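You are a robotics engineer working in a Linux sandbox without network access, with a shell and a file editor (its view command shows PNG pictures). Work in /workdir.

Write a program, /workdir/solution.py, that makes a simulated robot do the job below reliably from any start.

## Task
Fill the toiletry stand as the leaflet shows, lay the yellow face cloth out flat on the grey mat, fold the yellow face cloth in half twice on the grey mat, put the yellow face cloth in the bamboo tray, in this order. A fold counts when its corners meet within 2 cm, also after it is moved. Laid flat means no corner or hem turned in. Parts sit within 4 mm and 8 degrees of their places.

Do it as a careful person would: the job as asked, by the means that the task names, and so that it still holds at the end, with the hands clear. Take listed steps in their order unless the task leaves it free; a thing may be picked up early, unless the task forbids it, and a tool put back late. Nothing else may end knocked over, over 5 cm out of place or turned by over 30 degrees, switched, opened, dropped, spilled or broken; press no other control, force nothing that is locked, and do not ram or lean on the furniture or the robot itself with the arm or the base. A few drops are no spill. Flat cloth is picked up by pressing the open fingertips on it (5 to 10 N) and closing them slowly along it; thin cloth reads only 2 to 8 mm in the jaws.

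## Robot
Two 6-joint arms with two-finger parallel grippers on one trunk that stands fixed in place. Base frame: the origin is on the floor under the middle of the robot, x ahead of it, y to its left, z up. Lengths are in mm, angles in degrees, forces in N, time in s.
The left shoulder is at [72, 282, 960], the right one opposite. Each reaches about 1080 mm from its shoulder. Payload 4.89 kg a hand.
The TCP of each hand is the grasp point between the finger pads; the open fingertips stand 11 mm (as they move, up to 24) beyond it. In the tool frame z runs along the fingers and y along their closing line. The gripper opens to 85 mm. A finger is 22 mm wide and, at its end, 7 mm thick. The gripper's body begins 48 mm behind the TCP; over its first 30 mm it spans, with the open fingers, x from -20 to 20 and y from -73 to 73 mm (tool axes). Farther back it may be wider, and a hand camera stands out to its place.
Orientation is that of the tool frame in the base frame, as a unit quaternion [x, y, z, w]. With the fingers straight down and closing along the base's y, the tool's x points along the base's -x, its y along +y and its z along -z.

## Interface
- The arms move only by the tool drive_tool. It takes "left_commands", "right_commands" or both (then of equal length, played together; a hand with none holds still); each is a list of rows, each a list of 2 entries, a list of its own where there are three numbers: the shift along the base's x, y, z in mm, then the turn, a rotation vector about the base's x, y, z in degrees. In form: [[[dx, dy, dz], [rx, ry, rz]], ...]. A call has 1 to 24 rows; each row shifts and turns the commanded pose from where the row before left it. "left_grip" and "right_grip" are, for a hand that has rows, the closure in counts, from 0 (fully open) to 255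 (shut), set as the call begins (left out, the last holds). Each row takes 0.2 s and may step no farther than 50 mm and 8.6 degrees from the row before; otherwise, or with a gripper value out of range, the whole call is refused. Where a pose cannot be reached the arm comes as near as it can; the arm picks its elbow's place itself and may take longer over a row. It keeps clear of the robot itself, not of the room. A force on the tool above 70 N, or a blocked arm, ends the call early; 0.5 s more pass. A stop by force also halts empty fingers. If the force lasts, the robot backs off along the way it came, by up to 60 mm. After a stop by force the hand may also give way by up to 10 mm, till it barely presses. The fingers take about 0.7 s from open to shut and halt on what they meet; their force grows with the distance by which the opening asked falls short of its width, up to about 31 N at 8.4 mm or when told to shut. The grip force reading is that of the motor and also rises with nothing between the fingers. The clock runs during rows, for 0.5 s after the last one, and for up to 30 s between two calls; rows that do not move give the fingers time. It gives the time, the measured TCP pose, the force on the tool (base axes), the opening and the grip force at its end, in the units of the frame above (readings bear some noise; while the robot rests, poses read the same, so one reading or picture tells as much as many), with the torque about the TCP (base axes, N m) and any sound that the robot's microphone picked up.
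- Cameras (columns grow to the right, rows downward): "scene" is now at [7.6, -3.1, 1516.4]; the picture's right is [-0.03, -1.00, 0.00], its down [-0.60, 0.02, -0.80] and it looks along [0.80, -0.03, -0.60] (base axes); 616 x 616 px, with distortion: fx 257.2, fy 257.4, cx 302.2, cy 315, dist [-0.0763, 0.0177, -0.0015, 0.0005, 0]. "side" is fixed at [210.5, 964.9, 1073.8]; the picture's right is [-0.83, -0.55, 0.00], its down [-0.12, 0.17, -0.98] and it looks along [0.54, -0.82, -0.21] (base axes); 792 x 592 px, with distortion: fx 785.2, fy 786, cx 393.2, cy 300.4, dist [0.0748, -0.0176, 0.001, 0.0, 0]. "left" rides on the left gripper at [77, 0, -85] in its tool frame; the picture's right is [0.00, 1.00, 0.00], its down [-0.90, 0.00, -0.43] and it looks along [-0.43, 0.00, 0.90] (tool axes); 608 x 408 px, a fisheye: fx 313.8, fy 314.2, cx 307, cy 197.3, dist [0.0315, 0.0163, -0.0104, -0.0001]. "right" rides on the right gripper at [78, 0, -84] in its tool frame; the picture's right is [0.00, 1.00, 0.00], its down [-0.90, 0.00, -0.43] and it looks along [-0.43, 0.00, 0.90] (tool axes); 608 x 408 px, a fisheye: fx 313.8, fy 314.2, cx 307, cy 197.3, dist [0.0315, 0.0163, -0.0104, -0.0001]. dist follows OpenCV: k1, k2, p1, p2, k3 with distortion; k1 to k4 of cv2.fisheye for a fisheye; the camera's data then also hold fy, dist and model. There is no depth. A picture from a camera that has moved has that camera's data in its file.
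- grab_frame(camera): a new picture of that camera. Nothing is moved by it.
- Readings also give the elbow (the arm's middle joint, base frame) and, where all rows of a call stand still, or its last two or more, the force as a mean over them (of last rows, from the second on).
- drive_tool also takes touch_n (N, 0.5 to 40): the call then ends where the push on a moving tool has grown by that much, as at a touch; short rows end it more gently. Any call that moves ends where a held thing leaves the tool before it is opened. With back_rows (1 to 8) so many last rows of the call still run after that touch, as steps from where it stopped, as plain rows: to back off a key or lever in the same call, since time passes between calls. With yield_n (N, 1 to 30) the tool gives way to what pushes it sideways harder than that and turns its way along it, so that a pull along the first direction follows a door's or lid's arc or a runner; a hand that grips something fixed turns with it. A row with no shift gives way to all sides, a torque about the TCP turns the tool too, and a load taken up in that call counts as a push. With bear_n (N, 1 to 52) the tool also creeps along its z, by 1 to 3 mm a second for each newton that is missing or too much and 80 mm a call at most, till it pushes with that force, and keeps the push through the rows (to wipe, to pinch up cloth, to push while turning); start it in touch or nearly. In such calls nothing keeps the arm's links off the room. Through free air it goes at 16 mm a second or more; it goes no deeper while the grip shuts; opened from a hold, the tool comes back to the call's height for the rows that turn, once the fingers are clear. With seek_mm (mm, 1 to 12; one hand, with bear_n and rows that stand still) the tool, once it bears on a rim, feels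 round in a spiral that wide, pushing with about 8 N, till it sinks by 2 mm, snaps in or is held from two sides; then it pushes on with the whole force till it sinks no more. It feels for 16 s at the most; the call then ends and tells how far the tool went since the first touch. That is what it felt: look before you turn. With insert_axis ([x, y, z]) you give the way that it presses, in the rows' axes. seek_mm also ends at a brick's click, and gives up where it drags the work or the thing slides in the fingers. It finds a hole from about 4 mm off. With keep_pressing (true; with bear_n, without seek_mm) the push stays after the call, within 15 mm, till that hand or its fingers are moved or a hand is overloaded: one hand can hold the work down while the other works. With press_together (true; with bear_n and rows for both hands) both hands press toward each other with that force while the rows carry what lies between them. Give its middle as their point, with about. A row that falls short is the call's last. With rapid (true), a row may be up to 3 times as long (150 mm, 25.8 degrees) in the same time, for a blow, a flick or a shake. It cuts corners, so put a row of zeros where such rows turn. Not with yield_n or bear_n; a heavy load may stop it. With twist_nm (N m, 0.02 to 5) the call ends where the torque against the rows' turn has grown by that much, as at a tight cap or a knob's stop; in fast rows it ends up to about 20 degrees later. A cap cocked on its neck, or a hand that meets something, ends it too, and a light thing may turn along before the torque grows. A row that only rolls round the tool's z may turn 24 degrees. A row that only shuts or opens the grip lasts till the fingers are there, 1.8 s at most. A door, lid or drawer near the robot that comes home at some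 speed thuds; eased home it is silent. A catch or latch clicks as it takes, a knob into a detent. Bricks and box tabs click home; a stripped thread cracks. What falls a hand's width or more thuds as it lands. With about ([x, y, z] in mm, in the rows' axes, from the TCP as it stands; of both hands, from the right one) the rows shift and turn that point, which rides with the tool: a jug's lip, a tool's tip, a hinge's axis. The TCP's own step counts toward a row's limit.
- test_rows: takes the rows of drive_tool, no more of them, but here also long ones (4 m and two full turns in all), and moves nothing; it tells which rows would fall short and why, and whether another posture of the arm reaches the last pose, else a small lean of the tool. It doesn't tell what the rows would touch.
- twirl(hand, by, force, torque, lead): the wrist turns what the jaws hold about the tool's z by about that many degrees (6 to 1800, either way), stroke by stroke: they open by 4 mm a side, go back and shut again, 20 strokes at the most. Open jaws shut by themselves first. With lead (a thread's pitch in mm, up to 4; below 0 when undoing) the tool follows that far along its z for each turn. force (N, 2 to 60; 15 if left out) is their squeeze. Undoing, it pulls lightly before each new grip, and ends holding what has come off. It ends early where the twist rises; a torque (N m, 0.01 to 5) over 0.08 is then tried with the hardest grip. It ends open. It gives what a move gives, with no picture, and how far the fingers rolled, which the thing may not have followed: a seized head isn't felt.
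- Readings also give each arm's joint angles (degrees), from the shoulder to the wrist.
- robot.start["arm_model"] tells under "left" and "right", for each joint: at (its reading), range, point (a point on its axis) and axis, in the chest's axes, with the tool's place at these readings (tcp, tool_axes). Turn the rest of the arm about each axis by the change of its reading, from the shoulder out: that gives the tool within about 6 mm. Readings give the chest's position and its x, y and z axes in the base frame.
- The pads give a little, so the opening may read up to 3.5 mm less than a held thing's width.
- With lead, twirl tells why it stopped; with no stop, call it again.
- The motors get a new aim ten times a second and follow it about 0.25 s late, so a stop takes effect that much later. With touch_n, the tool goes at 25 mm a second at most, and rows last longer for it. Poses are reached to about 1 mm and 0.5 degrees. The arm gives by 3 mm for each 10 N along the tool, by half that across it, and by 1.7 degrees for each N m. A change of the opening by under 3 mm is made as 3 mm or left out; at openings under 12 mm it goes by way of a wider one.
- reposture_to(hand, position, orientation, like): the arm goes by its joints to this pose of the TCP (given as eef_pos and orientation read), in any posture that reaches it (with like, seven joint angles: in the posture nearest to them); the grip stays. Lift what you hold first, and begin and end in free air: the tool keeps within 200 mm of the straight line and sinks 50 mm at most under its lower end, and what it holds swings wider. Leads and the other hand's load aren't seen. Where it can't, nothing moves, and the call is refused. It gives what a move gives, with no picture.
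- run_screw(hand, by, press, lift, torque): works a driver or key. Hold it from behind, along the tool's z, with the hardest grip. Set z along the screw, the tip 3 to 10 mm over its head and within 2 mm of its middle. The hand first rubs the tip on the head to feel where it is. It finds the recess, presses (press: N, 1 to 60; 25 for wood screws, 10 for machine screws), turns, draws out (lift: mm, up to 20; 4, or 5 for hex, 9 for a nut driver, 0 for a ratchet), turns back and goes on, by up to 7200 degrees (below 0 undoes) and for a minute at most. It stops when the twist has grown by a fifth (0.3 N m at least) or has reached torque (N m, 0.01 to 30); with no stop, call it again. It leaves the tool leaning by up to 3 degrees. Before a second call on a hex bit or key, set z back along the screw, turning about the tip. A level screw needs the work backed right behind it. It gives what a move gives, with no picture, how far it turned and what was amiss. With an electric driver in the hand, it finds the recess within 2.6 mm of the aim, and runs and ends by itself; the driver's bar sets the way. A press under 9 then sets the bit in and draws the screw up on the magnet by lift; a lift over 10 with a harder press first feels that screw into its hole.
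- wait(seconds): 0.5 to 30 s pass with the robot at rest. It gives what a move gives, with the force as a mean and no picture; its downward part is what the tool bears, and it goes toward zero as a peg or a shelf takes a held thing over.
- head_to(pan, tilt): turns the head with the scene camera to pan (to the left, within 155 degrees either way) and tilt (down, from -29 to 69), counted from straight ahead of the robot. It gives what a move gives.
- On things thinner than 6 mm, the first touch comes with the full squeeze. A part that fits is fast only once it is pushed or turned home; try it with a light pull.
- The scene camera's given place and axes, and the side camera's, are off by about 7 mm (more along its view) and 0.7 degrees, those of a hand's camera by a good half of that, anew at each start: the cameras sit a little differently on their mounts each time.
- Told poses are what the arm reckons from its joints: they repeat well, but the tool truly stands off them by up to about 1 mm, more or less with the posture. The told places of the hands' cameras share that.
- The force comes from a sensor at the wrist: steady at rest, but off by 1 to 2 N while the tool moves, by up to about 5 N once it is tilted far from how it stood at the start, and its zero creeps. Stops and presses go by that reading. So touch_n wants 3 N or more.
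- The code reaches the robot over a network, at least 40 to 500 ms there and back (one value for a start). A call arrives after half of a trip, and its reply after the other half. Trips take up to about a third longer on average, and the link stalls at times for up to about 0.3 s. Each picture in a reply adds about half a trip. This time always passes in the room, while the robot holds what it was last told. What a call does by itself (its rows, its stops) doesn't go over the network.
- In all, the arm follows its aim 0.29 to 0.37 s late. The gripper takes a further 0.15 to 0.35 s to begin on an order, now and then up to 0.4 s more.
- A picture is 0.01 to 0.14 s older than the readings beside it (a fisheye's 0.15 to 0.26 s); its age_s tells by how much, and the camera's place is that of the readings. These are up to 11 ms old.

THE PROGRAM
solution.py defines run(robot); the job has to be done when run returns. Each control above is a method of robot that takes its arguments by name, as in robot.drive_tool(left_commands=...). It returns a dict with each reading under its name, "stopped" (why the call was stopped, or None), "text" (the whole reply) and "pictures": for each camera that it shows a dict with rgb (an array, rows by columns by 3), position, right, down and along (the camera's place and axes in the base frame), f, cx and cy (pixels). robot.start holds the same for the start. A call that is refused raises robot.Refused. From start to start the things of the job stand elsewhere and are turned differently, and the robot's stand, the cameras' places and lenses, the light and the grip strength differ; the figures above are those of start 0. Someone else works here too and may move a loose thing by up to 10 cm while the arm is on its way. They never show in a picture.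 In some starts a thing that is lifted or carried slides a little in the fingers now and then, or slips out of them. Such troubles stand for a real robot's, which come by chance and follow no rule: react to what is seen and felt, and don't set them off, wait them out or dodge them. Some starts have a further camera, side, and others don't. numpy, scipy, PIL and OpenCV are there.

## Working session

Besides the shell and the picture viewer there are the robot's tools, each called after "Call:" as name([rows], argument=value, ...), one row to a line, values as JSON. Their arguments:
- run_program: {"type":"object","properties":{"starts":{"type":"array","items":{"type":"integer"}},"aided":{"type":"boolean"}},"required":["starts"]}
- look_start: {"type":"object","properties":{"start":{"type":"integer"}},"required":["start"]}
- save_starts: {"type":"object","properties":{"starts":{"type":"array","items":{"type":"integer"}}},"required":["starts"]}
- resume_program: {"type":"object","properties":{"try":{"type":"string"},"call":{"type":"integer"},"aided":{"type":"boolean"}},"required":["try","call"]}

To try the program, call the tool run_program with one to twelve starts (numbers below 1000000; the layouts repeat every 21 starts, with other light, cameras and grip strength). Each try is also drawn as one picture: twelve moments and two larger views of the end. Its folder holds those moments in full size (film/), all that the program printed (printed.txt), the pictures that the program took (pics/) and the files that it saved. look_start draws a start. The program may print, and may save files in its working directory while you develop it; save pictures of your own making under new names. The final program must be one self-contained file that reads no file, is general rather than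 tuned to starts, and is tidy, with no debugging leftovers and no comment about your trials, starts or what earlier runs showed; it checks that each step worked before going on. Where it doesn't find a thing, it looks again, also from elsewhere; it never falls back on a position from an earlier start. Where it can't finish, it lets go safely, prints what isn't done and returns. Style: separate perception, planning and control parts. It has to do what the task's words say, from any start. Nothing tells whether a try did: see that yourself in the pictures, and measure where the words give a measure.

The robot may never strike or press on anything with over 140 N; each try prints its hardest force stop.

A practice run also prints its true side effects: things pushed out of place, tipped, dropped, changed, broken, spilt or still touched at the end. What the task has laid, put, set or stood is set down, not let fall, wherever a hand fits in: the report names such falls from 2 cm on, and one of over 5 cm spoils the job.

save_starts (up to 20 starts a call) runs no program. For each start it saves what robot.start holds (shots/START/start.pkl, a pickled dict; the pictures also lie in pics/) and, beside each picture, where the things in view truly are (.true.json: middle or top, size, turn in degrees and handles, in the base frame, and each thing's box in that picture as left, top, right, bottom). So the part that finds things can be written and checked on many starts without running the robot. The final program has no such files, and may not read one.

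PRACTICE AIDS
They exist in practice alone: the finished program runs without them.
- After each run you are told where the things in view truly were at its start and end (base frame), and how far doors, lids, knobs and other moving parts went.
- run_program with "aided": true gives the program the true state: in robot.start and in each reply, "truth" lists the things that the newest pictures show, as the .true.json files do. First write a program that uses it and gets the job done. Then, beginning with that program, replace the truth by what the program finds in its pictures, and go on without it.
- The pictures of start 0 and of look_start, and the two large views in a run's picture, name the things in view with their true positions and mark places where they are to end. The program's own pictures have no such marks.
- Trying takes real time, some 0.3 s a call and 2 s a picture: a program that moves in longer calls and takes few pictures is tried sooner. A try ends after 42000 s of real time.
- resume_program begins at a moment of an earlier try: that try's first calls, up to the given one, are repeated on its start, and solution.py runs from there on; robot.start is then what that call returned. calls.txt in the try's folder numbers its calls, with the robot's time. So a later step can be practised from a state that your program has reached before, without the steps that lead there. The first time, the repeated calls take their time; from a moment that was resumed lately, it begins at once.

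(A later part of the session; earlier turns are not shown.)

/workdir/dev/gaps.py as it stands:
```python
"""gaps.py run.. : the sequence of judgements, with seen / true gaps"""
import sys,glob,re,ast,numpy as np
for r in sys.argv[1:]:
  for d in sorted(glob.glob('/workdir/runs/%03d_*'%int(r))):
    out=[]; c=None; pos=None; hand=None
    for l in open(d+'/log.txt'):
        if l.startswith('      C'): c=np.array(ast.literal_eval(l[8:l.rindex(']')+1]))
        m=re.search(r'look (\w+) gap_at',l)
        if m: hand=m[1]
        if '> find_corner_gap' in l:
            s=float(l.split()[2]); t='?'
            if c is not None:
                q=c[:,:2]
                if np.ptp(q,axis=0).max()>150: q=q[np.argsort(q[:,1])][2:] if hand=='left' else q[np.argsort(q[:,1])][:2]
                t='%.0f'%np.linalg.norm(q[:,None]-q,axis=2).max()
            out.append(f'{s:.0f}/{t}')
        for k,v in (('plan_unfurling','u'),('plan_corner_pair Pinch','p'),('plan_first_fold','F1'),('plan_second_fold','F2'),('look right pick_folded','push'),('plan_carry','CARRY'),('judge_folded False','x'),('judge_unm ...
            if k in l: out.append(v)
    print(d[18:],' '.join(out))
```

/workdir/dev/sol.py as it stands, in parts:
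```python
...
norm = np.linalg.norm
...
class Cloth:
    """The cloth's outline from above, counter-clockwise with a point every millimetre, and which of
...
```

Call:
run_program(starts=[100,101,102,103,104,105,106,107,108,109,110,111], aided=false)

```text
start 100: the program ran to its end; ended at 2033 s after 848 calls; force stops 0; side effects: none; picture: runs/073_start100/film.png
truly, at the start (base frame, mm): toiletry stand middle [829.0, 240.0, 751.0], turned -92.0 degrees; footed soap dish middle [664.0, 357.0, 756.0], turned -79.0 degrees; shampoo bottle middle [744.0, 400.0, 782.0], turned -69.0 degrees; shower gel bottle middle [671.0, 482.0, 782.0], turned -145.0 degrees; lotion bottle middle [748.0, 334.0, 782.0], turned -99.0 degrees; tooth mug middle [940.0, 330.0, 777.0], turned -12.0 degrees; round guest soap middle [846.0, 348.0, 750.0], turned 95.0 degrees; yellow face cloth middle [995.0, -306.0, 761.0], its own corners [[1086.0, -242.0, 743.0], [1024.0, -367.0, 743.0], [983.0, -409.0, 745.0], [909.0, -193.0, 748.0]], 36% lying open; grey mat top [785.0, 0.0, 743.0], turned -90.0 degrees; bamboo tray top [723.0, -348.0, 746.0], turned -99.0 degrees; bamboo tray middle [723.0, -348.0, 753.0], turned -99.0 degrees
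truly, at the end (base frame, mm): toiletry stand middle [829.0, 240.0, 751.0], turned -92.0 degrees; footed soap dish middle [715.0, 244.0, 762.0], turned -88.0 degrees; shampoo bottle middle [780.0, 242.0, 788.0], turned -82.0 degrees; shower gel bottle middle [835.0, 240.0, 788.0], turned -164.0 degrees; lotion bottle middle [889.0, 239.0, 788.0], turned -59.0 degrees; tooth mug middle [950.0, 235.0, 783.0], turned -4.0 degrees; round guest soap middle [714.0, 245.0, 782.0], turned 86.0 degrees; yellow face cloth middle [723.0, -344.0, 758.0], its own corners [[645.0, -394.0, 772.0], [648.0, -407.0, 760.0], [651.0, -407.0, 755.0], [647.0, -396.0, 750.0]], 27% lying open; grey mat top [785.0, 0.0, 743.0], turned -90.0 degrees; bamboo tray top [723.0, -348.0, 746.0], turned -99.0 degrees; bamboo tray middle [723.0, -348.0, 753.0], turned -99.0 degrees
Done: the stand is filled, and the folded cloth lies in the tray.

start 101: the program ran to its end; ended at 619 s after 273 calls; force stops 0; side effects: none; picture: runs/073_start101/film.png
truly, at the start (base frame, mm): toiletry stand middle [813.0, 345.0, 751.0], turned -86.0 degrees; footed soap dish middle [761.0, 461.0, 756.0], turned -29.0 degrees; shampoo bottle middle [964.0, 541.0, 782.0], turned 26.0 degrees; shower gel bottle middle [642.0, 513.0, 782.0], turned 42.0 degrees; lotion bottle middle [874.0, 561.0, 782.0], turned -125.0 degrees; tooth mug middle [944.0, 459.0, 777.0], turned 31.0 degrees; round guest soap middle [700.0, 587.0, 750.0], turned 26.0 degrees; yellow face cloth middle [995.0, -182.0, 759.0], its own corners [[1064.0, -95.0, 743.0], [1036.0, -237.0, 743.0], [998.0, -285.0, 743.0], [892.0, -87.0, 748.0]], 35% lying open; grey mat top [785.0, 100.0, 743.0], turned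 -90.0 degrees; bamboo tray top [729.0, -253.0, 746.0], turned -89.0 degrees; bamboo tray middle [729.0, -253.0, 753.0], turned -89.0 degrees
truly, at the end (base frame, mm): toiletry stand middle [813.0, 345.0, 751.0], turned -86.0 degrees; footed soap dish middle [698.0, 339.0, 762.0], turned -39.0 degrees; shampoo bottle middle [763.0, 342.0, 788.0], turned 11.0 degrees; shower gel bottle middle [817.0, 345.0, 788.0], turned 28.0 degrees; lotion bottle middle [872.0, 349.0, 788.0], turned -140.0 degrees; tooth mug middle [934.0, 353.0, 783.0], turned 9.0 degrees; round guest soap middle [698.0, 338.0, 782.0], turned 5.0 degrees; yellow face cloth middle [728.0, -254.0, 759.0], its own corners [[659.0, -317.0, 769.0], [657.0, -319.0, 756.0], [668.0, -328.0, 754.0], [658.0, -310.0, 749.0]], 26% lying open; grey mat top [785.0, 100.0, 743.0], turned -90.0 degrees; bamboo tray top [729.0, -253.0, 746.0], turned -89.0 degrees
Done: the stand is filled, and the folded cloth lies in the tray.

start 102: the program ran to its end; ended at 571 s after 271 calls; force stops 0; side effects: none; picture: runs/073_start102/film.png
truly, at the start (base frame, mm): toiletry stand middle [781.0, 240.0, 751.0], turned -92.0 degrees; footed soap dish middle [872.0, 550.0, 756.0], turned 164.0 degrees; shampoo bottle middle [742.0, 471.0, 782.0], turned -96.0 degrees; shower gel bottle middle [821.0, 321.0, 782.0], turned 25.0 degrees; lotion bottle middle [794.0, 411.0, 782.0], turned -176.0 degrees; tooth mug middle [906.0, 384.0, 777.0], turned 86.0 degrees; round guest soap middle [708.0, 346.0, 750.0], turned 131.0 degrees; yellow face cloth middle [977.0, -346.0, 758.0], its own corners [[1054.0, -269.0, 743.0], [1008.0, -408.0, 743.0], [958.0, -449.0, 743.0], [880.0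, -239.0, 748.0]], 36% lying open; grey mat top [785.0, 0.0, 743.0], turned -90.0 degrees; bamboo tray top [724.0, -328.0, 746.0], turned -94.0 degrees; bamboo tray middle [724.0, -328.0, 753.0], turned -94.0 degrees
truly, at the end (base frame, mm): toiletry stand middle [781.0, 240.0, 751.0], turned -92.0 degrees; footed soap dish middle [666.0, 244.0, 762.0], turned 138.0 degrees; shampoo bottle middle [732.0, 241.0, 788.0], turned -119.0 degrees; shower gel bottle middle [785.0, 239.0, 788.0], turned 49.0 degrees; lotion bottle middle [841.0, 238.0, 788.0], turned 171.0 degrees; tooth mug middle [902.0, 234.0, 783.0], turned 76.0 degrees; round guest soap middle [666.0, 244.0, 782.0], turned 120.0 degrees; yellow face cloth middle [721.0, -325.0, 758.0], its own corners [[652.0, -382.0, 773.0], [650.0, -395.0, 760.0], [652.0, -395.0, 754.0], [649.0, -381.0, 749.0]], 27% lying open; grey mat top [785.0, 0.0, 743.0], turned -90.0 degrees; bamboo tray top [724.0, -328.0, 746.0], turned -94.0 degrees; bamboo tray middle [724.0, -328.0, 753.0], turned -94.0 degrees
Done: the stand is filled, and the folded cloth lies in the tray.

start 103: the program ran to its end; ended at 2050 s after 841 calls; force stops 0; side effects: none; picture: runs/073_start103/film.png
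truly, at the start (base frame, mm): toiletry stand middle [775.0, 260.0, 751.0], turned -89.0 degrees; footed soap dish middle [667.0, 360.0, 756.0], turned 22.0 degrees; shampoo bottle middle [966.0, 477.0, 782.0], turned -62.0 degrees; shower gel bottle middle [807.0, 360.0, 782.0], turned -14.0 degrees; lotion bottle middle [625.0, 465.0, 782.0], turned 27.0 degrees; tooth mug middle [1027.0, 393.0, 777.0], turned 39.0 degrees; round guest soap middle [815.0, 480.0, 750.0], turned 106.0 degrees; yellow face cloth middle [1031.0, -323.0, 758.0], its own corners [[1094.0, -231.0, 743.0], [1067.0, -380.0, 743.0], [1029.0, -425.0, 743.0], [923.0, -237.0, 748.0]], 34% lying open; grey mat top [785.0, 0.0, 743.0], turned -90.0 degrees; bamboo tray top [708.0, -342.0, 746.0], turned -82.0 degrees; bamboo tray middle [708.0, -342.0, 753.0], turned -82.0 degrees
truly, at the end (base frame, mm): toiletry stand middle [775.0, 260.0, 751.0], turned -89.0 degrees; footed soap dish middle [660.0, 257.0, 762.0], turned 12.0 degrees; shampoo bottle middle [726.0, 259.0, 788.0], turned -81.0 degrees; shower gel bottle middle [781.0, 261.0, 788.0], turned -22.0 degrees; lotion bottle middle [835.0, 261.0, 788.0], turned 10.0 degrees; tooth mug middle [896.0, 261.0, 783.0], turned 31.0 degrees; round guest soap middle [660.0, 258.0, 782.0], turned 88.0 degrees; yellow face cloth middle [702.0, -346.0, 759.0], its own corners [[650.0, -417.0, 749.0], [650.0, -426.0, 754.0], [644.0, -426.0, 760.0], [640.0, -411.0, 766.0]], 27% lying open; grey mat top [785.0, 0.0, 743.0], turned -90.0 degrees; bamboo tray top [708.0, -342.0, 746.0], turned -82.0 degrees; bamboo tray middle [708.0, -342.0, 753.0], turned -82.0 degrees
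Done: the stand is filled, and the folded cloth lies in the tray.

start 104: the program ran to its end; ended at 1807 s after 792 calls; force stops 0; side effects: none; picture: runs/073_start104/film.png
truly, at the start (base frame, mm): toiletry stand middle [804.0, 148.0, 751.0], turned -90.0 degrees; footed soap dish middle [974.0, 314.0, 756.0], turned -1.0 degrees; shampoo bottle middle [791.0, 327.0, 782.0], turned 156.0 degrees; shower gel bottle middle [907.0, 258.0, 782.0], turned -115.0 degrees; lotion bottle middle [848.0, 446.0, 782.0], turned -177.0 degrees; tooth mug middle [657.0, 257.0, 777.0], turned -37.0 degrees; round guest soap middle [671.0, 398.0, 750.0], turned 36.0 degrees; yellow face cloth middle [1030.0, -380.0, 758.0], its own corners [[1092.0, -291.0, 743.0], [1073.0, -434.0, 743.0], [1035.0, -485.0, 743.0], [912.0, -300.0, 748.0]], 34% lying open; grey mat top [785.0, -100.0, 743.0], turned -90.0 degrees; bamboo tray top [716.0, -413.0, 746.0], turned -97.0 degrees; bamboo tray middle [716.0, -413.0, 753.0], turned -97.0 degrees
truly, at the end (base frame, mm): toiletry stand middle [804.0, 148.0, 751.0], turned -90.0 degrees; footed soap dish middle [689.0, 148.0, 762.0], turned -17.0 degrees; shampoo bottle middle [754.0, 147.0, 788.0], turned 143.0 degrees; shower gel bottle middle [808.0, 148.0, 788.0], turned -125.0 degrees; lotion bottle middle [863.0, 149.0, 788.0], turned 167.0 degrees; tooth mug middle [925.0, 148.0, 783.0], turned -39.0 degrees; round guest soap middle [689.0, 148.0, 782.0], turned 26.0 degrees; yellow face cloth middle [717.0, -409.0, 760.0], its own corners [[645.0, -474.0, 761.0], [646.0, -472.0, 755.0], [641.0, -465.0, 749.0], [641.0, -458.0, 775.0]], 27% lying open; grey mat top [785.0, -100.0, 743.0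], turned -90.0 degrees; bamboo tray top [716.0, -413.0, 746.0], turned -97.0 degrees; bamboo tray middle [716.0, -413.0, 753.0], turned -97.0 degrees
Done: the stand is filled, and the folded cloth lies in the tray.

start 105: the program ran to its end; ended at 664 s after 280 calls; force stops 0; side effects: none; picture: runs/073_start105/film.png
truly, at the start (base frame, mm): toiletry stand middle [830.0, 246.0, 751.0], turned -95.0 degrees; footed soap dish middle [700.0, 412.0, 756.0], turned -83.0 degrees; shampoo bottle middle [920.0, 478.0, 782.0], turned 65.0 degrees; shower gel bottle middle [847.0, 354.0, 782.0], turned -103.0 degrees; lotion bottle middle [626.0, 459.0, 782.0], turned -79.0 degrees; tooth mug middle [962.0, 366.0, 777.0], turned 63.0 degrees; round guest soap middle [826.0, 516.0, 750.0], turned 36.0 degrees; yellow face cloth middle [991.0, -355.0, 758.0], its own corners [[1059.0, -271.0, 743.0], [1026.0, -414.0, 743.0], [986.0, -458.0, 743.0], [886.0, -264.0, 748.0]], 35% lying open; grey mat top [785.0, 0.0, 743.0], turned -90.0 degrees; bamboo tray top [736.0, -317.0, 746.0], turned -89.0 degrees; bamboo tray middle [736.0, -317.0, 753.0], turned -89.0 degrees
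truly, at the end (base frame, mm): toiletry stand middle [830.0, 246.0, 751.0], turned -95.0 degrees; footed soap dish middle [716.0, 258.0, 762.0], turned -96.0 degrees; shampoo bottle middle [780.0, 251.0, 788.0], turned 49.0 degrees; shower gel bottle middle [835.0, 246.0, 788.0], turned -111.0 degrees; lotion bottle middle [888.0, 241.0, 788.0], turned -95.0 degrees; tooth mug middle [950.0, 235.0, 783.0], turned 55.0 degrees; round guest soap middle [716.0, 258.0, 782.0], turned 19.0 degrees; yellow face cloth middle [736.0, -318.0, 758.0], its own corners [[672.0, -382.0, 774.0], [669.0, -392.0, 760.0], [676.0, -395.0, 754.0], [667.0, -377.0, 750.0]], 26% lying open; grey mat top [785.0, 0.0, 743.0], turned -90.0 degrees; bamboo tray top [736.0, -317.0, 746.0], turned -89.0 degrees
Done: the stand is filled, and the folded cloth lies in the tray.

start 106: the program ran to its end; ended at 613 s after 271 calls; force stops 0; side effects: none; picture: runs/073_start106/film.png
truly, at the start (base frame, mm): toiletry stand middle [757.0, 157.0, 751.0], turned -87.0 degrees; footed soap dish middle [707.0, 274.0, 756.0], turned 126.0 degrees; shampoo bottle middle [1044.0, 295.0, 782.0], turned 138.0 degrees; shower gel bottle middle [699.0, 401.0, 782.0], turned 0.0 degrees; lotion bottle middle [876.0, 294.0, 782.0], turned -134.0 degrees; tooth mug middle [790.0, 422.0, 777.0], turned -33.0 degrees; round guest soap middle [614.0, 294.0, 750.0], turned 41.0 degrees; yellow face cloth middle [980.0, -471.0, 758.0], its own corners [[1070.0, -406.0, 743.0], [1003.0, -538.0, 743.0], [949.0, -569.0, 743.0], [898.0, -352.0, 747.0]], 36% lying open; grey mat top [785.0, -100.0, 743.0], turned -90.0 degrees; bamboo tray top [731.0, -418.0, 746.0], turned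 -83.0 degrees; bamboo tray middle [731.0, -418.0, 753.0], turned -83.0 degrees
truly, at the end (base frame, mm): toiletry stand middle [757.0, 157.0, 751.0], turned -87.0 degrees; footed soap dish middle [643.0, 152.0, 762.0], turned 113.0 degrees; shampoo bottle middle [708.0, 154.0, 788.0], turned 124.0 degrees; shower gel bottle middle [762.0, 158.0, 788.0], turned -20.0 degrees; lotion bottle middle [817.0, 159.0, 788.0], turned -145.0 degrees; tooth mug middle [878.0, 163.0, 783.0], turned -51.0 degrees; round guest soap middle [642.0, 152.0, 782.0], turned 28.0 degrees; yellow face cloth middle [729.0, -419.0, 758.0], its own corners [[671.0, -491.0, 772.0], [671.0, -499.0, 761.0], [678.0, -503.0, 754.0], [670.0, -491.0, 750.0]], 27% lying open; grey mat top [785.0, -100.0, 743.0], turned -90.0 degrees; bamboo tray top [731.0, -418.0, 746.0], turned -83.0 degrees; bamboo tray middle [731.0, -418.0, 753.0], turned -83.0 degrees
Done: the stand is filled, and the folded cloth lies in the tray.

start 107: the program ran to its end; ended at 1660 s after 626 calls; force stops 0; side effects: none; picture: runs/073_start107/film.png
truly, at the start (base frame, mm): toiletry stand middle [785.0, 250.0, 751.0], turned -90.0 degrees; footed soap dish middle [639.0, 353.0, 756.0], turned -101.0 degrees; shampoo bottle middle [831.0, 325.0, 782.0], turned -151.0 degrees; shower gel bottle middle [943.0, 424.0, 782.0], turned 72.0 degrees; lotion bottle middle [854.0, 404.0, 782.0], turned -142.0 degrees; tooth mug middle [939.0, 341.0, 777.0], turned 2.0 degrees; round guest soap middle [683.0, 554.0, 750.0], turned 155.0 degrees; yellow face cloth middle [991.0, -328.0, 760.0], its own corners [[1052.0, -236.0, 743.0], [1046.0, -376.0, 743.0], [1014.0, -432.0,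 743.0], [871.0, -253.0, 748.0]], 36% lying open; grey mat top [785.0, 0.0, 743.0], turned -90.0 degrees; bamboo tray top [709.0, -328.0, 746.0], turned -90.0 degrees; bamboo tray middle [709.0, -328.0, 753.0], turned -90.0 degrees
truly, at the end (base frame, mm): toiletry stand middle [785.0, 250.0, 751.0], turned -90.0 degrees; footed soap dish middle [670.0, 250.0, 762.0], turned -110.0 degrees; shampoo bottle middle [736.0, 250.0, 788.0], turned -98.0 degrees; shower gel bottle middle [790.0, 250.0, 788.0], turned 59.0 degrees; lotion bottle middle [844.0, 250.0, 788.0], turned 177.0 degrees; tooth mug middle [907.0, 250.0, 783.0], turned 41.0 degrees; round guest soap middle [670.0, 250.0, 782.0], turned 126.0 degrees; yellow face cloth middle [709.0, -330.0, 758.0], its own corners [[640.0, -401.0, 760.0], [639.0, -389.0, 768.0], [639.0, -394.0, 749.0], [650.0, -401.0, 755.0]], 27% lying open; grey mat top [785.0, 0.0, 743.0], turned -90.0 degrees; bamboo tray top [709.0, -328.0, 746.0], turned -90.0 degrees; bamboo tray middle [709.0, -328.0, 753.0], turned -90.0 degrees
Done: the stand is filled, and the folded cloth lies in the tray.

start 108: the program ran to its end; ended at 625 s after 269 calls; force stops 0; side effects: none; picture: runs/073_start108/film.png
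truly, at the start (base frame, mm): toiletry stand middle [830.0, 259.0, 751.0], turned -92.0 degrees; footed soap dish middle [657.0, 424.0, 756.0], turned 131.0 degrees; shampoo bottle middle [660.0, 340.0, 782.0], turned -54.0 degrees; shower gel bottle middle [830.0, 439.0, 782.0], turned 71.0 degrees; lotion bottle middle [958.0, 441.0, 782.0], turned 173.0 degrees; tooth mug middle [756.0, 391.0, 777.0], turned -58.0 degrees; round guest soap middle [765.0, 519.0, 750.0], turned -3.0 degrees; yellow face cloth middle [961.0, -360.0, 758.0], its own corners [[1036.0, -285.0, 743.0], [993.0, -421.0, 745.0], [951.0, -463.0, 743.0], [859.0, -261.0, 748.0]], 36% lying open; grey mat top [785.0, 0.0, 743.0], turned -90.0 degrees; bamboo tray top [733.0, -318.0, 746.0], turned -84.0 degrees; bamboo tray middle [733.0, -318.0, 753.0], turned -84.0 degrees
truly, at the end (base frame, mm): toiletry stand middle [830.0, 259.0, 751.0], turned -92.0 degrees; footed soap dish middle [715.0, 264.0, 762.0], turned 118.0 degrees; shampoo bottle middle [780.0, 261.0, 788.0], turned -44.0 degrees; shower gel bottle middle [835.0, 260.0, 788.0], turned 59.0 degrees; lotion bottle middle [890.0, 258.0, 788.0], turned 160.0 degrees; tooth mug middle [951.0, 256.0, 783.0], turned -66.0 degrees; round guest soap middle [715.0, 263.0, 782.0], turned -25.0 degrees; yellow face cloth middle [730.0, -318.0, 758.0], its own corners [[672.0, -389.0, 771.0], [672.0, -399.0, 758.0], [679.0, -400.0, 754.0], [667.0, -385.0, 750.0]], 27% lying open; grey mat top [785.0, 0.0, 743.0], turned -90.0 degrees; bamboo tray top [733.0, -318.0, 746.0], turned -84.0 degrees
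Done: the stand is filled, and the folded cloth lies in the tray.

start 109: the program ran to its end; ended at 610 s after 281 calls; force stops 0; side effects: none; picture: runs/073_start109/film.png
truly, at the start (base frame, mm): toiletry stand middle [808.0, 251.0, 751.0], turned -95.0 degrees; footed soap dish middle [869.0, 351.0, 756.0], turned 171.0 degrees; shampoo bottle middle [688.0, 528.0, 782.0], turned 43.0 degrees; shower gel bottle middle [725.0, 375.0, 782.0], turned -121.0 degrees; lotion bottle middle [899.0, 435.0, 782.0], turned -98.0 degrees; tooth mug middle [822.0, 510.0, 777.0], turned -132.0 degrees; round guest soap middle [655.0, 433.0, 750.0], turned -22.0 degrees; yellow face cloth middle [1021.0, -300.0, 757.0], its own corners [[1083.0, -207.0, 743.0], [1063.0, -355.0, 743.0], [1021.0, -406.0, 743.0], [907.0, -212.0, 748.0]], 37% lying open; grey mat top [785.0, 0.0, 743.0], turned -90.0 degrees; bamboo tray top [720.0, -321.0, 746.0], turned -81.0 degrees; bamboo tray middle [720.0, -321.0, 753.0], turned -81.0 degrees
truly, at the end (base frame, mm): toiletry stand middle [808.0, 251.0, 751.0], turned -95.0 degrees; footed soap dish middle [694.0, 261.0, 762.0], turned 162.0 degrees; shampoo bottle middle [760.0, 255.0, 788.0], turned 20.0 degrees; shower gel bottle middle [814.0, 250.0, 788.0], turned -129.0 degrees; lotion bottle middle [867.0, 245.0, 788.0], turned -112.0 degrees; tooth mug middle [930.0, 239.0, 783.0], turned -151.0 degrees; round guest soap middle [693.0, 261.0, 782.0], turned -37.0 degrees; yellow face cloth middle [717.0, -319.0, 758.0], its own corners [[664.0, -391.0, 773.0], [663.0, -404.0, 760.0], [666.0, -402.0, 755.0], [659.0, -390.0, 750.0]], 27% lying open; grey mat top [785.0, 0.0, 743.0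], turned -90.0 degrees; bamboo tray top [720.0, -321.0, 746.0], turned -81.0 degrees; bamboo tray middle [720.0, -321.0, 753.0], turned -81.0 degrees
Done: the stand is filled, and the folded cloth lies in the tray.

start 110: the program ran to its end; ended at 835 s after 317 calls; force stops 0; side effects: none; picture: runs/073_start110/film.png
truly, at the start (base frame, mm): toiletry stand middle [798.0, 211.0, 751.0], turned -89.0 degrees; footed soap dish middle [641.0, 312.0, 756.0], turned -130.0 degrees; shampoo bottle middle [808.0, 334.0, 782.0], turned 121.0 degrees; shower gel bottle middle [888.0, 359.0, 782.0], turned -159.0 degrees; lotion bottle middle [759.0, 450.0, 782.0], turned -153.0 degrees; tooth mug middle [738.0, 301.0, 777.0], turned -23.0 degrees; round guest soap middle [690.0, 407.0, 750.0], turned -71.0 degrees; yellow face cloth middle [1001.0, -354.0, 757.0], its own corners [[1084.0, -278.0, 743.0], [1029.0, -417.0, 743.0], [979.0, -457.0, 743.0], [920.0, -239.0, 747.0]], 36% lying open; grey mat top [785.0, -50.0, 743.0], turned -90.0 degrees; bamboo tray top [724.0, -409.0, 746.0], turned -85.0 degrees; bamboo tray middle [724.0, -409.0, 753.0], turned -85.0 degrees
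truly, at the end (base frame, mm): toiletry stand middle [798.0, 211.0, 751.0], turned -89.0 degrees; footed soap dish middle [683.0, 210.0, 762.0], turned -138.0 degrees; shampoo bottle middle [749.0, 210.0, 788.0], turned 173.0 degrees; shower gel bottle middle [802.0, 210.0, 788.0], turned -171.0 degrees; lotion bottle middle [857.0, 212.0, 788.0], turned -174.0 degrees; tooth mug middle [920.0, 213.0, 783.0], turned -12.0 degrees; round guest soap middle [684.0, 211.0, 782.0], turned -89.0 degrees; yellow face cloth middle [722.0, -411.0, 758.0], its own corners [[661.0, -477.0, 771.0], [658.0, -488.0, 760.0], [661.0, -489.0, 754.0], [655.0, -472.0, 749.0]], 28% lying open; grey mat top [785.0, -50.0, 743.0], turned -90.0 degrees; bamboo tray top [724.0, -409.0, 746.0], turned -85.0 degrees; bamboo tray middle [724.0, -409.0, 753.0], turned -85.0 degrees
Done: the stand is filled, and the folded cloth lies in the tray.

start 111: the program ran to its end; ended at 608 s after 272 calls; force stops 0; side effects: none; picture: runs/073_start111/film.png
truly, at the start (base frame, mm): toiletry stand middle [782.0, 245.0, 751.0], turned -91.0 degrees; footed soap dish middle [877.0, 377.0, 756.0], turned 0.0 degrees; shampoo bottle middle [887.0, 547.0, 782.0], turned 13.0 degrees; shower gel bottle middle [980.0, 262.0, 782.0], turned 54.0 degrees; lotion bottle middle [711.0, 334.0, 782.0], turned -162.0 degrees; tooth mug middle [802.0, 368.0, 777.0], turned -6.0 degrees; round guest soap middle [814.0, 521.0, 750.0], turned -1.0 degrees; yellow face cloth middle [984.0, -329.0, 760.0], its own corners [[1045.0, -236.0, 743.0], [1036.0, -377.0, 743.0], [1005.0, -432.0, 743.0], [865.0, -254.0, 748.0]], 36% lying open; grey mat top [785.0, 0.0, 743.0], turned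 -90.0 degrees; bamboo tray top [712.0, -332.0, 746.0], turned -93.0 degrees; bamboo tray middle [712.0, -332.0, 753.0], turned -93.0 degrees
truly, at the end (base frame, mm): toiletry stand middle [781.0, 245.0, 751.0], turned -91.0 degrees; footed soap dish middle [667.0, 247.0, 762.0], turned -13.0 degrees; shampoo bottle middle [732.0, 246.0, 788.0], turned -9.0 degrees; shower gel bottle middle [787.0, 246.0, 788.0], turned 50.0 degrees; lotion bottle middle [840.0, 245.0, 788.0], turned -168.0 degrees; tooth mug middle [902.0, 243.0, 783.0], turned -13.0 degrees; round guest soap middle [667.0, 247.0, 782.0], turned -26.0 degrees; yellow face cloth middle [708.0, -330.0, 760.0], its own corners [[640.0, -391.0, 769.0], [639.0, -401.0, 760.0], [647.0, -403.0, 754.0], [639.0, -389.0, 750.0]], 27% lying open; grey mat top [785.0, 0.0, 743.0], turned -90.0 degrees; bamboo tray top [712.0, -332.0, 746.0], turned -93.0 degrees; bamboo tray middle [712.0, -332.0, 753.0], turned -93.0 degrees
Done: the stand is filled, and the folded cloth lies in the tray.
```

```bash
cd /workdir/dev; ls ../runs/073_start101; cat ../runs/073_start101/printed.txt | cut -c1-300 | head; cat stages.py; python3 stages.py 70 | tail -4; python3 stages.py 71 | tail -4
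```

```text
calls.txt
film
film.png
pics
printed.txt
solution.py
Done: the stand is filled, and the folded cloth lies in the tray.
"""stages.py run : true corner offsets (cloth frame) and perceived sizes after each stage"""
import sys,glob,numpy as np,re,ast
M={}
for r in sys.argv[1:]:
  for d in sorted(glob.glob('/workdir/runs/%03d_*'%int(r))):
    L=open(d+'/log.txt').read().splitlines(); out=[]; c=None; last=None; order=None; stage='fold2'
    for i,l in enumerate(L):
        if l.startswith('      C'): c=np.array(eval(l[8:l.rindex(']')+1]))
        if '> plan_second_fold' in l: order=None; stage='fold2'
        if '> plan_push' in l or '> plan_slide' in l: stage='push'
        if '> plan_carry' in l: stage='tray'
        if '> find_cloth Cloth([' in l: last=(re.sub(r'\s+',' ',l[l.index('(')+1:l.index(' whole')]),c,np.array(ast.literal_eval(l[l.index('[['):l.rindex(']]')+2]),float))
        m=re.search(r'> (judge_folded|judge_flat) (\w+)',l)
        if m and last and (m[2]=='True' or m[1]=='judge_folded'):
            s,q,K=last; last=None
            if m[1]=='judge_flat': out.append(f'flat {s} z{(q[:,2]-746).tolist()}')
            elif np.ptp(q[:,:2],axis=0).max()>150:
                P=q[np.argsort(-q[:,1])]; o=[np.diff(p[np.argsort(p[:,2])],axis=0)[0].tolist() for p in (P[:2],P[2:])]; out.append(f'half {m[2][0]} {s} {o}'); M.setdefault('half',[]).append(o)
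            else:
                if order is None: order=np.argsort(q[:,2])
                b=q[order].astype(float); D=q[:,None]-q[None]; K=np.roll(K,-np.linalg.norm(K-q[:,:2].mean(0),axis=1).argmin(),0); u=K[2]-K[0]; a=np.arctan2(u[1],u[0])-np.pi/4
                o=b[1:]-b[0]; o[:,:2]=o[:,:2]@np.array([[np.cos(a),-np.sin(a)],[np.sin(a),np.cos(a)]]); xy=np.linalg.norm(D[...,:2],axis=2).max()
                out.append(f'{stage:5s} {m[2][0]} {s} {o.round().astype(int).tolist()} xy{xy:.0f}')
                if xy<35: M.setdefault(stage,[]).append(o)
    if out: print(d[14:]); print('\n'.join('  '+o.replace(', ',',') for o in out))
for k,v in M.items(): print(k,len(v),'mean',np.mean(v,0).round(1).tolist(),'sd',np.std(v,0).round(1).tolist())
half 23 mean [[-7.8, -12.2, 9.7], [7.0, -8.8, 7.0]] sd [[3.6, 5.3, 4.3], [4.5, 3.9, 3.2]]
fold2 17 mean [[4.8, -7.9, 5.1], [1.2, -9.1, 10.9], [7.1, -2.3, 20.7]] sd [[2.7, 3.4, 1.0], [1.6, 4.1, 2.5], [3.7, 4.9, 3.0]]
push 19 mean [[2.2, -8.9, 8.3], [-3.2, -9.9, 13.4], [-2.2, -2.4, 26.6]] sd [[2.9, 4.0, 4.3], [2.8, 3.4, 5.3], [6.2, 5.8, 7.9]]
tray 15 mean [[5.5, -8.5, 4.9], [-0.5, -6.7, 10.8], [2.7, 1.8, 20.5]] sd [[3.4, 4.1, 1.3], [2.8, 5.9, 3.5], [4.3, 6.2, 3.0]]
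half 17 mean [[-6.0, -9.7, 9.7], [3.5, -5.8, 7.5]] sd [[4.3, 4.5, 4.4], [3.4, 4.7, 2.7]]
fold2 19 mean [[3.0, -5.6, 5.8], [0.0, -5.4, 10.8], [6.0, 0.8, 20.3]] sd [[3.2, 5.6, 1.2], [3.7, 5.2, 1.6], [5.7, 4.7, 4.0]]
push 14 mean [[-1.1, -9.7, 11.5], [-4.5, -10.4, 17.9], [-3.5, -1.0, 31.6]] sd [[3.3, 4.9, 5.5], [5.0, 3.0, 4.3], [3.8, 5.4, 8.0]]
tray 13 mean [[3.3, -8.5, 5.7], [-0.4, -6.9, 11.7], [-1.1, 5.7, 20.6]] sd [[3.7, 4.1, 1.2], [3.7, 3.1, 1.6], [2.8, 5.4, 2.2]]
```

```bash
cd /workdir/dev; cat > ends.py <<'E'
"""ends.py file : lines of start, tray yaw, 12 corner numbers"""
import sys,numpy as np
O=[]
for l in open(sys.argv[1]):
    v=list(map(float,l.split())); c=np.array(v[2:]).reshape(4,3); c=c[np.argsort(c[:,2])]; a=np.radians(v[1]+90)
    D=c[:,None]-c[None]; o=c[1:]-c[0]; o[:,:2]=o[:,:2]@np.array([[np.cos(a),-np.sin(a)],[np.sin(a),np.cos(a)]]); O.append(o)
    print(int(v[0]),'xy %.1f 3d %.1f'%(np.linalg.norm(D[...,:2],axis=2).max(),np.linalg.norm(D,axis=2).max()),o.round().astype(int).tolist())
print('mean',np.mean(O,0).round(1).tolist(),'sd',np.std(O,0).round(1).tolist())
E
cat > e073.txt <<'E'
100 -99 645 -394 772 648 -407 760 651 -407 755 647 -396 750
101 -89 659 -317 769 657 -319 756 668 -328 754 658 -310 749
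102 -94 652 -382 773 650 -395 760 652 -395 754 649 -381 749
103 -82 650 -417 749 650 -426 754 644 -426 760 640 -411 766
104 -97 645 -474 761 646 -472 755 641 -465 749 641 -458 775
105 -89 672 -382 774 669 -392 760 676 -395 754 667 -377 750
106 -83 671 -491 772 671 -499 761 678 -503 754 670 -491 750
107 -90 640 -401 760 639 -389 768 639 -394 749 650 -401 755
108 -84 672 -389 771 672 -399 758 679 -400 754 667 -385 750
109 -81 664 -391 773 663 -404 760 666 -402 755 659 -390 750
110 -85 661 -477 771 658 -488 760 661 -489 754 655 -472 749
111 -93 640 -391 769 639 -401 760 647 -403 754 639 -389 750
E
python3 ends.py e073.txt; python3 stages.py 70 71 | grep -E 'start|half T|fold2|tray' | head -150 | cut -c1-120 | awk '/start/{printf "\n%s",$1;next}{s=$0; sub(/\[[0-9. ]+\] b[0-9.]+ w[0-9.]+/,"",s); gsub(/ +/," ",s); printf "%s |",s}' | cut -c1-420
```

```text
100 xy 14.3 3d 22.2 [[6, -10, 5], [3, -11, 10], [-2, 2, 22]]
101 xy 20.6 3d 21.2 [[10, -18, 5], [-1, -9, 7], [1, -7, 20]]
102 xy 14.3 3d 24.2 [[4, -14, 5], [2, -14, 11], [3, -1, 24]]
103 xy 18.0 3d 21.7 [[-1, -9, 5], [-7, -8, 11], [-9, 7, 17]]
104 xy 16.5 3d 26.9 [[6, -6, 6], [5, -8, 12], [-1, 7, 26]]
105 xy 20.1 3d 25.0 [[9, -18, 4], [2, -15, 10], [5, -5, 24]]
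106 xy 14.4 3d 22.7 [[6, -13, 4], [0, -8, 11], [1, 0, 22]]
107 xy 16.3 3d 20.8 [[11, -7, 6], [1, -7, 11], [0, 5, 19]]
108 xy 19.2 3d 22.0 [[10, -16, 4], [4, -14, 8], [5, -5, 21]]
109 xy 14.6 3d 23.6 [[5, -13, 5], [2, -14, 10], [5, -2, 23]]
110 xy 18.0 3d 23.3 [[4, -17, 5], [2, -16, 11], [6, -6, 22]]
111 xy 16.1 3d 20.4 [[9, -14, 4], [1, -12, 10], [1, -2, 19]]
mean [[6.6, -13.0, 4.8], [1.0, -11.4, 10.2], [1.1, -0.5, 21.6]] sd [[3.3, 4.0, 0.7], [2.9, 3.1, 1.3], [3.9, 4.7, 2.4]]

070_start57 half T [[-11,-18,13],[4,-13,7]] | half T [[-2,-9,13],[5,-4,9]] | fold2 T [[4,-4,4],[5,-11,9],[5,1,17]] xy13 | half T [[-4,-13,7],[21,-11,8]] | half T [[-10,-9,6],[6,-4,16]] | fold2 T [[3,-6,7],[1,-11,13],[4,3,27]] xy14 | tray T [[6,-8,8],[0,-7,14],[0,12,28]] xy21 | half T [[-1,-14,17],[2,-5,8]] | fold2 T [[2,-7,5],[2,-13,10],[2,-3,21]] xy13 | tray T [[6,-4,4],[4,-9,9],[2,4,19]] xy13 |
070_start60 half T [[-7,-12,15],[6,-10,11]] | fold2 T [[5,-10,6],[-1,-10,10],[6,-1,23]] xy12 | tray T [[5,-13,5],[-6,-11,8],[-3,0,21]] xy15 |
070_start61 half T [[-11,-17,10],[9,-17,1]] | half T [[-2,-17,4],[15,-14,3]] | half T [[-5,-10,12],[5,-8,6]] | fold2 T [[5,-8,5],[2,-12,10],[6,-2,19]] xy12 | half T [[-13,-13,4],[8,-8,7]] | fold2 T [[7,-9,3],[3,-9,8],[15,-13,23]] xy20 | tray T [[9,-9,2],[3,-6,10],[11,-5,20]] xy13 |
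070_start62 half T [[-10,-15,12],[6,-11,6]] | fold2 T [[5,-11,5],[-1,-12,10],[5,-1,18]] xy13 | tray T [[3,-12,4],[-3,-14,9],[-2,0,23]] xy14 |
070_start64 half T [[-8,8,2],[9,-7,3]] | fold2 T [[9,-7,3],[1,5,14],[12,-6,15]] xy16 | tray T [[6,-5,4],[-2,10,14],[11,-4,15]] xy19 | half T [[-5,-11,10],[2,-9,6]] | fold2 T [[2,-10,5],[3,-12,11],[6,-4,18]] xy13 | tray T [[4,-10,4],[5,-8,10],[2,0,17]] xy11 |
070_start66 half T [[-7,-16,15],[7,-12,6]] | fold2 T [[6,-12,6],[1,-8,8],[9,-5,23]] xy14 | tray T [[6,-16,5],[-2,-8,8],[4,-5,22]] xy17 |
070_start72 half T [[-12,-12,13],[4,-6,8]] | fold2 T [[3,-6,5],[1,-8,11],[11,0,20]] xy13 | tray T [[-1,-11,5],[-3,-13,11],[-1,1,19]] xy14 |
070_start75 half T [[-6,-9,13],[7,-7,8]] | fold2 T [[7,-7,6],[0,-9,11],[6,1,21]] xy11 | tray T [[9,-9,6],[2,-9,10],[6,3,20]] xy13 |
070_start77 half T [[-11,-9,13],[1,-8,9]] | fold2 T [[-1,-8,6],[1,-13,11],[8,-3,22]] xy13 | tray T [[0,-9,6],[-1,-14,11],[2,2,21]] xy16 |
070_start78 half T [[-9,-18,10],[12,-13,1]] | half T [[-12,-13,2],[1,0,6]] | fold2 T [[1,1,5],[-1,-9,19],[8,7,20]] xy18 | tray T [[2,1,6],[2,-2,22],[4,16,23]] xy18 |
070_start79 half T [[-11,-14,8],[8,-10,11]] | half T [[-5,-8,10],[6,-4,6]] | fold2 T [[6,-3,5],[3,-8,10],[2,5,24]] xy13 | tray T [[4,-2,5],[-3,-3,9],[-4,11,20]] xy15 |
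070_start80 half T [[-5,-18,12],[10,-13,8]] | fold2 T [[8,-13,5],[-1,-5,11],[4,-7,24]] xy16 | tray T [[13,-10,5],[-3,-2,9],[1,-2,23]] xy17 | half T [[-13,-13,3],[8,-8,6]] | fold2 T [[9,-10,5],[1,-8,10],[13,-9,17]] xy16 | tray T [[8,-10,4],[-2,-4,8],[7,-4,17]] xy12 |
071_start84 half T [[-6,-7,0],[3,-2,5]] | fold2 T [[3,-2,5],[2,-4,12],[2,6,17]] xy10 | tray T [[3,-4,5],[2,-3,14],[-1,13,17]] xy17 |
071_start86 half T [[0,-4,15],[0,-2,9]] | fold2 T [[0,-2,6],[2,-5,11],[1,8,18]] xy13 | half T [[-1,-5,7],[6,-2,8]] | fold2 T [[4,-2,5],[2,-6,12],[-1,6,17]] xy12 | tray T [[8,-2,7],[4,-4,13],[-1,11,19]] xy16 |
071_start88 half T [[-5,-12,11],[5,-8,5]] | fold2 T [[6,-8,4],[3,-8,10],[6,0,20]] xy10 | tray T [[3,-11,6],[-5,-7,12],[-7,4,21]] xy18 |
071_start89 half T [[-5,-15,14],[7,-10,10]] | fold2 T [[6,-10,6],[1,-7,10],[5,-3,23]] xy12 | tray T [[-21,-35,18],[-32,-31,25],[-29,-22,36]] xy45 |
071_start90 half T [[-18,-2,4],[4,7,6]] | fold2 T [[4,7,6],[-1,9,9],[19,-8,11]] xy26 | fold2 F [[4,7,6],[-1,9,9],[19,-9,11]] xy26 | half T [[-10,-13,9],[6,-10,13]] | fold2 T [[4,-10,6],[-1,-7,10],[7,-2,22]] xy11 | tray T [[7,-13,6],[1,-8,10],[0,-1,21]] xy15 |
071_start91 half T [[-8,-9,13],[4,-6,8]] | fold2 T [[4,-6,6],[1,-9,11],[7,1,23]] xy12 | tray T [[3,-12,5],[0,-13,11],[4,-1,22]] xy13 |
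071_start92 half T [[-5,-15,9],[6,-10,6]] | fold2 T [[6,-10,6],[2,-7,11],[5,1,24]] xy12 | tray T [[10,-9,6],[2,-2,12],[-1,8,19]] xy20 | half T [[-1,-2,6],[1,-3,9]] | fold2 T [[1,-3,6],[11,-9,11],[7,8,20]] xy16 | tray T [[-1,-3,6],[4,-6,12],[-4,13,23]] xy21 | half T [[-1,-9,13],[4,-7,8]] | fold2 T [[4,-6,9],[5,-7,15],[5,5,21]] xy12 | tray T [[4,-9,8],[5,-8,15],[3,7,23]] xy16 |
071_start94 half T [[-9,-15,11],[5,-12,6]] | fold2 T [[4,-12,6],[-4,-6,9],[10,-2,23]] xy15 | fold2 F [[5,-12,6],[-4,-6,9],[10,-2,23]] xy15 | half T [[-4,-6,2],[6,-2,13]] | fold2 T [[4,-2,8],[-3,-6,14],[0,5,18]] xy11 | tray T [[6,-5,7],[-3,-4,12],[-2,10,17]] xy17 |
071_start95 half T [[-4,-14,14],[-8,-5,2]] | fold2 T [[-9,-5,3],[-7,-6,9],[-5,4,23]] xy10 | tray T [[-5,-7,4],[-6,-6,11],[-5,6,20]] xy13 |
071_start97 half T [[-8,-15,10],[4,-12,7]] | fold2 T [[3,-12,6],[-3,-8,11],[6,-3,26]] xy13 | tray T [[3,-17,6],[-5,-10,11],[0,-5,25]] xy17 |
071_start98 half T [[-9,-11,12],[5,-8,6]] | fold2 T [[4,-9,6],[0,-10,11],[7,2,23]] xy13 | tray T [[3,-9,4],[-4,-8,9],[-2,6,20]] xy16 |
071_start99 half T [[-8,-11,15],[1,-6,7]] | fold2 T [[1,-6,5],[-3,-10,11],[3,1,22]] xy12 | tray T [[1,-8,4],[-1,-11,10],[1,3,21]] xy14 |fold2 36 mean [[3.8, -6.7, 5.5], [0.6, -7.2, 10.9], [6.5, -0.7, 20.5]] sd [[3.1, 4.8, 1.2], [3.0, 5.1, 2.1], [4.9, 5.1,  |tray 28 mean [[4.5, -8.5, 5.2], [-0.5, -6.8, 11.2], [0.9, 3.6, 20.6]] sd [[3.7, 4.1, 1.3], [3.3, 4.8, 2.8], [4.2, 6.1, 2 |
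```

```bash
cd /workdir/dev; python3 gaps.py 70 71 | cut -c1-260; for s in 100 103 104 107; do ls ../runs/073_start$s/pics | wc -l; done; ls ../runs/073_start101/pics | tail -5
```

```text
start57 u p F1 24/21 p p p u p F1 11/9 6/6 F2 13/13 push push push x u u p p p u p p F1 p F1 12/14 24/24 p p p u p F1 15/13 4/7 F2 13/14 push CARRY 22/21 u p p p F1 10/14 7/5 F2 11/13 push CARRY 14/13
start60 u p F1 17/14 12/12 F2 10/12 push CARRY 12/15
start61 u p F1 23/20 p p p u p p p F1 17/17 21/21 p p F1 13/11 12/9 F2 10/12 push x u u p u p F1 19/18 12/11 F2 10/20 push CARRY 5/13
start62 u p u p u u p F1 18/18 13/13 F2 8/13 push CARRY 17/14
start64 u p p F1 13/11 14/11 F2 14/16 push CARRY 21/19 u p p F1 14/12 5/9 F2 7/13 push CARRY 12/11
start66 u p F1 19/17 15/14 F2 8/14 push CARRY 11/17
start72 u p F1 18/17 5/7 F2 12/13 push CARRY 15/14
start75 u p F1 13/11 10/10 F2 10/11 push CARRY 14/13
start77 u p F1 15/14 4/8 F2 14/13 push CARRY 17/16
start78 u p p p F1 22/20 p p p u u p p F1 17/18 3/1 F2 17/18 push CARRY 18/18
start79 u u p F1 20/18 p p p u p F1 11/9 8/7 F2 12/13 push CARRY 14/15
start80 u p F1 20/19 16/16 F2 13/16 push CARRY 19/17 u u u p u p F1 20/18 13/11 F2 11/16 push CARRY 11/12
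start84 u p p F1 11/9 6/4 F2 12/10 push CARRY 17/17
start86 u p p F1 4/4 3/2 F2 12/13 push push x u u u p F1 5/5 6/6 F2 12/12 push CARRY 10/16
start88 u p F1 14/13 11/9 F2 6/10 push CARRY 11/18
start89 u p F1 17/16 13/12 F2 5/12 push CARRY 12/45
start90 u p p F1 19/18 2/8 F2 28/26 x u u p F1 17/16 3/12 F2 7/11 push CARRY 16/15
start91 u p F1 11/12 5/7 F2 11/12 push CARRY 14/13
start92 u p F1 16/16 13/12 F2 12/12 push CARRY 21/20 u u u u p F1 5/2 3/3 F2 13/16 push CARRY 20/21 u u p p F1 8/9 2/8 F2 13/12 push CARRY 16/16
start94 u p F1 18/17 16/13 F2 18/15 x u u u u p p p F1 5/7 7/6 F2 10/11 push CARRY 15/17
start95 u p F1 18/15 5/9 F2 11/10 push CARRY 14/13
start97 u p p F1 16/17 4/13 F2 9/13 push CARRY 13/17
start98 u p F1 14/14 12/9 F2 11/13 push CARRY 15/16
start99 u p F1 17/14 4/6 F2 13/12 push CARRY 15/14
362
324
334
298
312_right.png
314_right.json
314_right.png
316_right.json
316_right.png
```

```bash
cd /workdir/dev; cat > f1c.py <<'E'
import sys,glob,numpy as np,re,ast
R=[]
for r in sys.argv[1:]:
  for d in sorted(glob.glob('/workdir/runs/%03d_*'%int(r))):
    c=None; flat=None
    for l in open(d+'/log.txt'):
        if l.startswith('      C'): c=np.array(eval(l[8:l.rindex(']')+1]))
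        if '> find_cloth Cloth([' in l: K=np.array(ast.literal_eval(l[l.index('[['):l.rindex(']]')+2]),float)
        if '> judge_flat True' in l: flat=K; cf=c
        if '> judge_folded True' in l and np.ptp(c[:,:2],axis=0).max()>150 and flat is not None:
            P=c[np.argsort(-c[:,1])]; o=[np.diff(p[np.argsort(p[:,2])],axis=0)[0] for p in (P[:2],P[2:])]
            n=np.linalg.norm; b=P[2:][np.argmin(P[2:,2])]
            R.append([*o[0][:2],*o[1][:2],n(K[1]-K[2])-n(flat[1]-flat[2]),n(K[1]-K[2])-285,*(K[2]-flat[2]),*(K[1]-flat[1]),n(cf[:,:2]-b[:2],axis=1).min(),n(flat[0]-flat[3])-285,n(flat[1]-flat[2])-285,n(flat[0]-flat[1])-285,n(flat[2]-flat[3])-285]); flat=None
R=np.array(R); np.set_printoptions(precision=1,suppress=True,linewidth=200)
print('lx ly rx ry | dnear near-285 dNRx dNRy dNLx dNLy bottommoved far near left right'); print(R.round().astype(int)[np.argsort(R[:,3])])
for i in (4,5,7): k=R[:,3]<0; print(i,np.corrcoef(R[k,3],R[k,i])[0,1],np.std(R[k,3]+R[k,i]*(1 if i<7 else -1)),np.mean(R[k,3]+R[k,i]*(1 if i<7 else -1)))
E
python3 f1c.py 70 71
```

```text
lx ly rx ry | dnear near-285 dNRx dNRy dNLx dNLy bottommoved far near left right
[[-11 -17   9 -17  14  17  17 -15   7  -1  15  -6   3  -2  -3]
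 [ -2 -17  15 -14   9  10  10  -8  17   2  11  -7   0   6  -3]
 [-11 -18   4 -13  11  14  18 -12   4  -1  17   1   3  -3   0]
 [ -9 -18  12 -13  12  13  19 -11  15   1  18  -4   1   3   4]
 [ -5 -18  10 -13  12  15  18 -12  14   0  16   1   3  -3  -1]
 [ -7 -16   7 -12  13  14  17 -12  12   1  15  -1   1  -2  -3]
 [ -8 -15   4 -12  11  12  16 -11  10   0  15  -5   1  -5  -5]
 [ -9 -15   5 -12  11  12  16 -11   8   0  15  -5   1  -3  -5]
 [-10 -15   6 -11   9  11  15 -10  10  -1  15   3   2  -3  -3]
 [ -4 -13  21 -11   4   5  16  -6  18  -2  17  -2   1   4   7]
 [ -5 -15   7 -10  11  11  14  -9  12   2  14   2   0  -5  -4]
 [-11 -14   8 -10  11  14  14 -13   4  -2  13  -1   3  -4  -5]
 [ -7 -12   6 -10  10   9  17 -11   9  -1  16  -1  -1  -4  -4]
 [-10 -13   6 -10  12  11  14 -10  11   2  13  -1  -1  -1  -6]
 [ -5 -15   6 -10  10  11  16  -9  12   1  16   1   1  -4  -2]
 [ -5 -11   2  -9  12  10  18 -13  11  -1  18   3  -2  -5  -3]
 [ -5 -12   5  -8   7  10  14  -7  14   0  13   0   3  -3  -4]
 [-11  -9   1  -8   5   9  17  -9   8  -4  16  -5   4  -1  -1]
 [-13 -13   8  -8   9  12  14  -8   3   1  13   4   3  -5   0]
 [ -5 -10   5  -8   8  10  18 -12  16  -4  19   3   2   5   3]
 [-13 -13   8  -8   8  11  14  -8   2   0  13   3   3  -4  -2]
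 [ -9 -11   5  -8   7   8  18  -9  12  -2  16   1   1  -4  -1]
 [ -8   8   9  -7   3   5  18 -10   9  -7  18  -2   2   4   4]
 [ -6  -9   7  -7   8   9  16 -10  13  -2  16   2   1  -3  -3]
 [ -1  -9   4  -7   3   6  14  -5  18  -2  15  -2   3   2   0]
 [ -8  -9   4  -6   6   8  14  -6  12   0  14   0   2  -1  -5]
 [-12 -12   4  -6   4   8  17  -7   6  -3  16   4   4  -1  -1]
 [ -8 -11   1  -6   6  10  17 -10  13  -4  17   1   4  -3  -2]
 [ -4 -14  -8  -5   7   8   9  -7  14   0  19  -4   1  -1   3]
 [ -1 -14   2  -5   7   9  15 -10  14  -3  15   2   2   2   4]
 [-10  -9   6  -4   6   8  13  -8   7  -2  13   1   2  -5  -3]
 [ -2  -9   5  -4   5   7  17  -7  12  -2  16   1   2   2  -1]
 [ -5  -8   6  -4   1   5  15  -5  11  -4  15   0   4  -7  -2]
 [ -1  -2   1  -3   1   3  16  -4  13  -3  14  -2   2  -1  -4]
 [ -6  -7   3  -2   3   3  20  -4  17  -1  19  -1   0   3   5]
 [  0  -4   0  -2   1   5  16  -3  14  -2  16  -3   4  -2  -3]
 [ -1  -5   6  -2   6   5  14  -8  15  -2  14   3  -1  -4  -3]
 [ -4  -6   6  -2   3   3  12  -3  11   0  12  -6   0  -4  -3]
 [-12 -13   1   0  -3  -2  16   1  14  -2  17   1   1   4   0]
 [-18  -2   4   7  -1   0  17   2  10   1  19  -5   1   1   2]]
4 -0.8153745243424932 2.2335419721785925 -0.46618709130411906
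5 -0.8235364080411881 2.1483233613887913 1.2372326917919945
7 0.7395328148861211 2.514225455262355 0.6842105263157895
```

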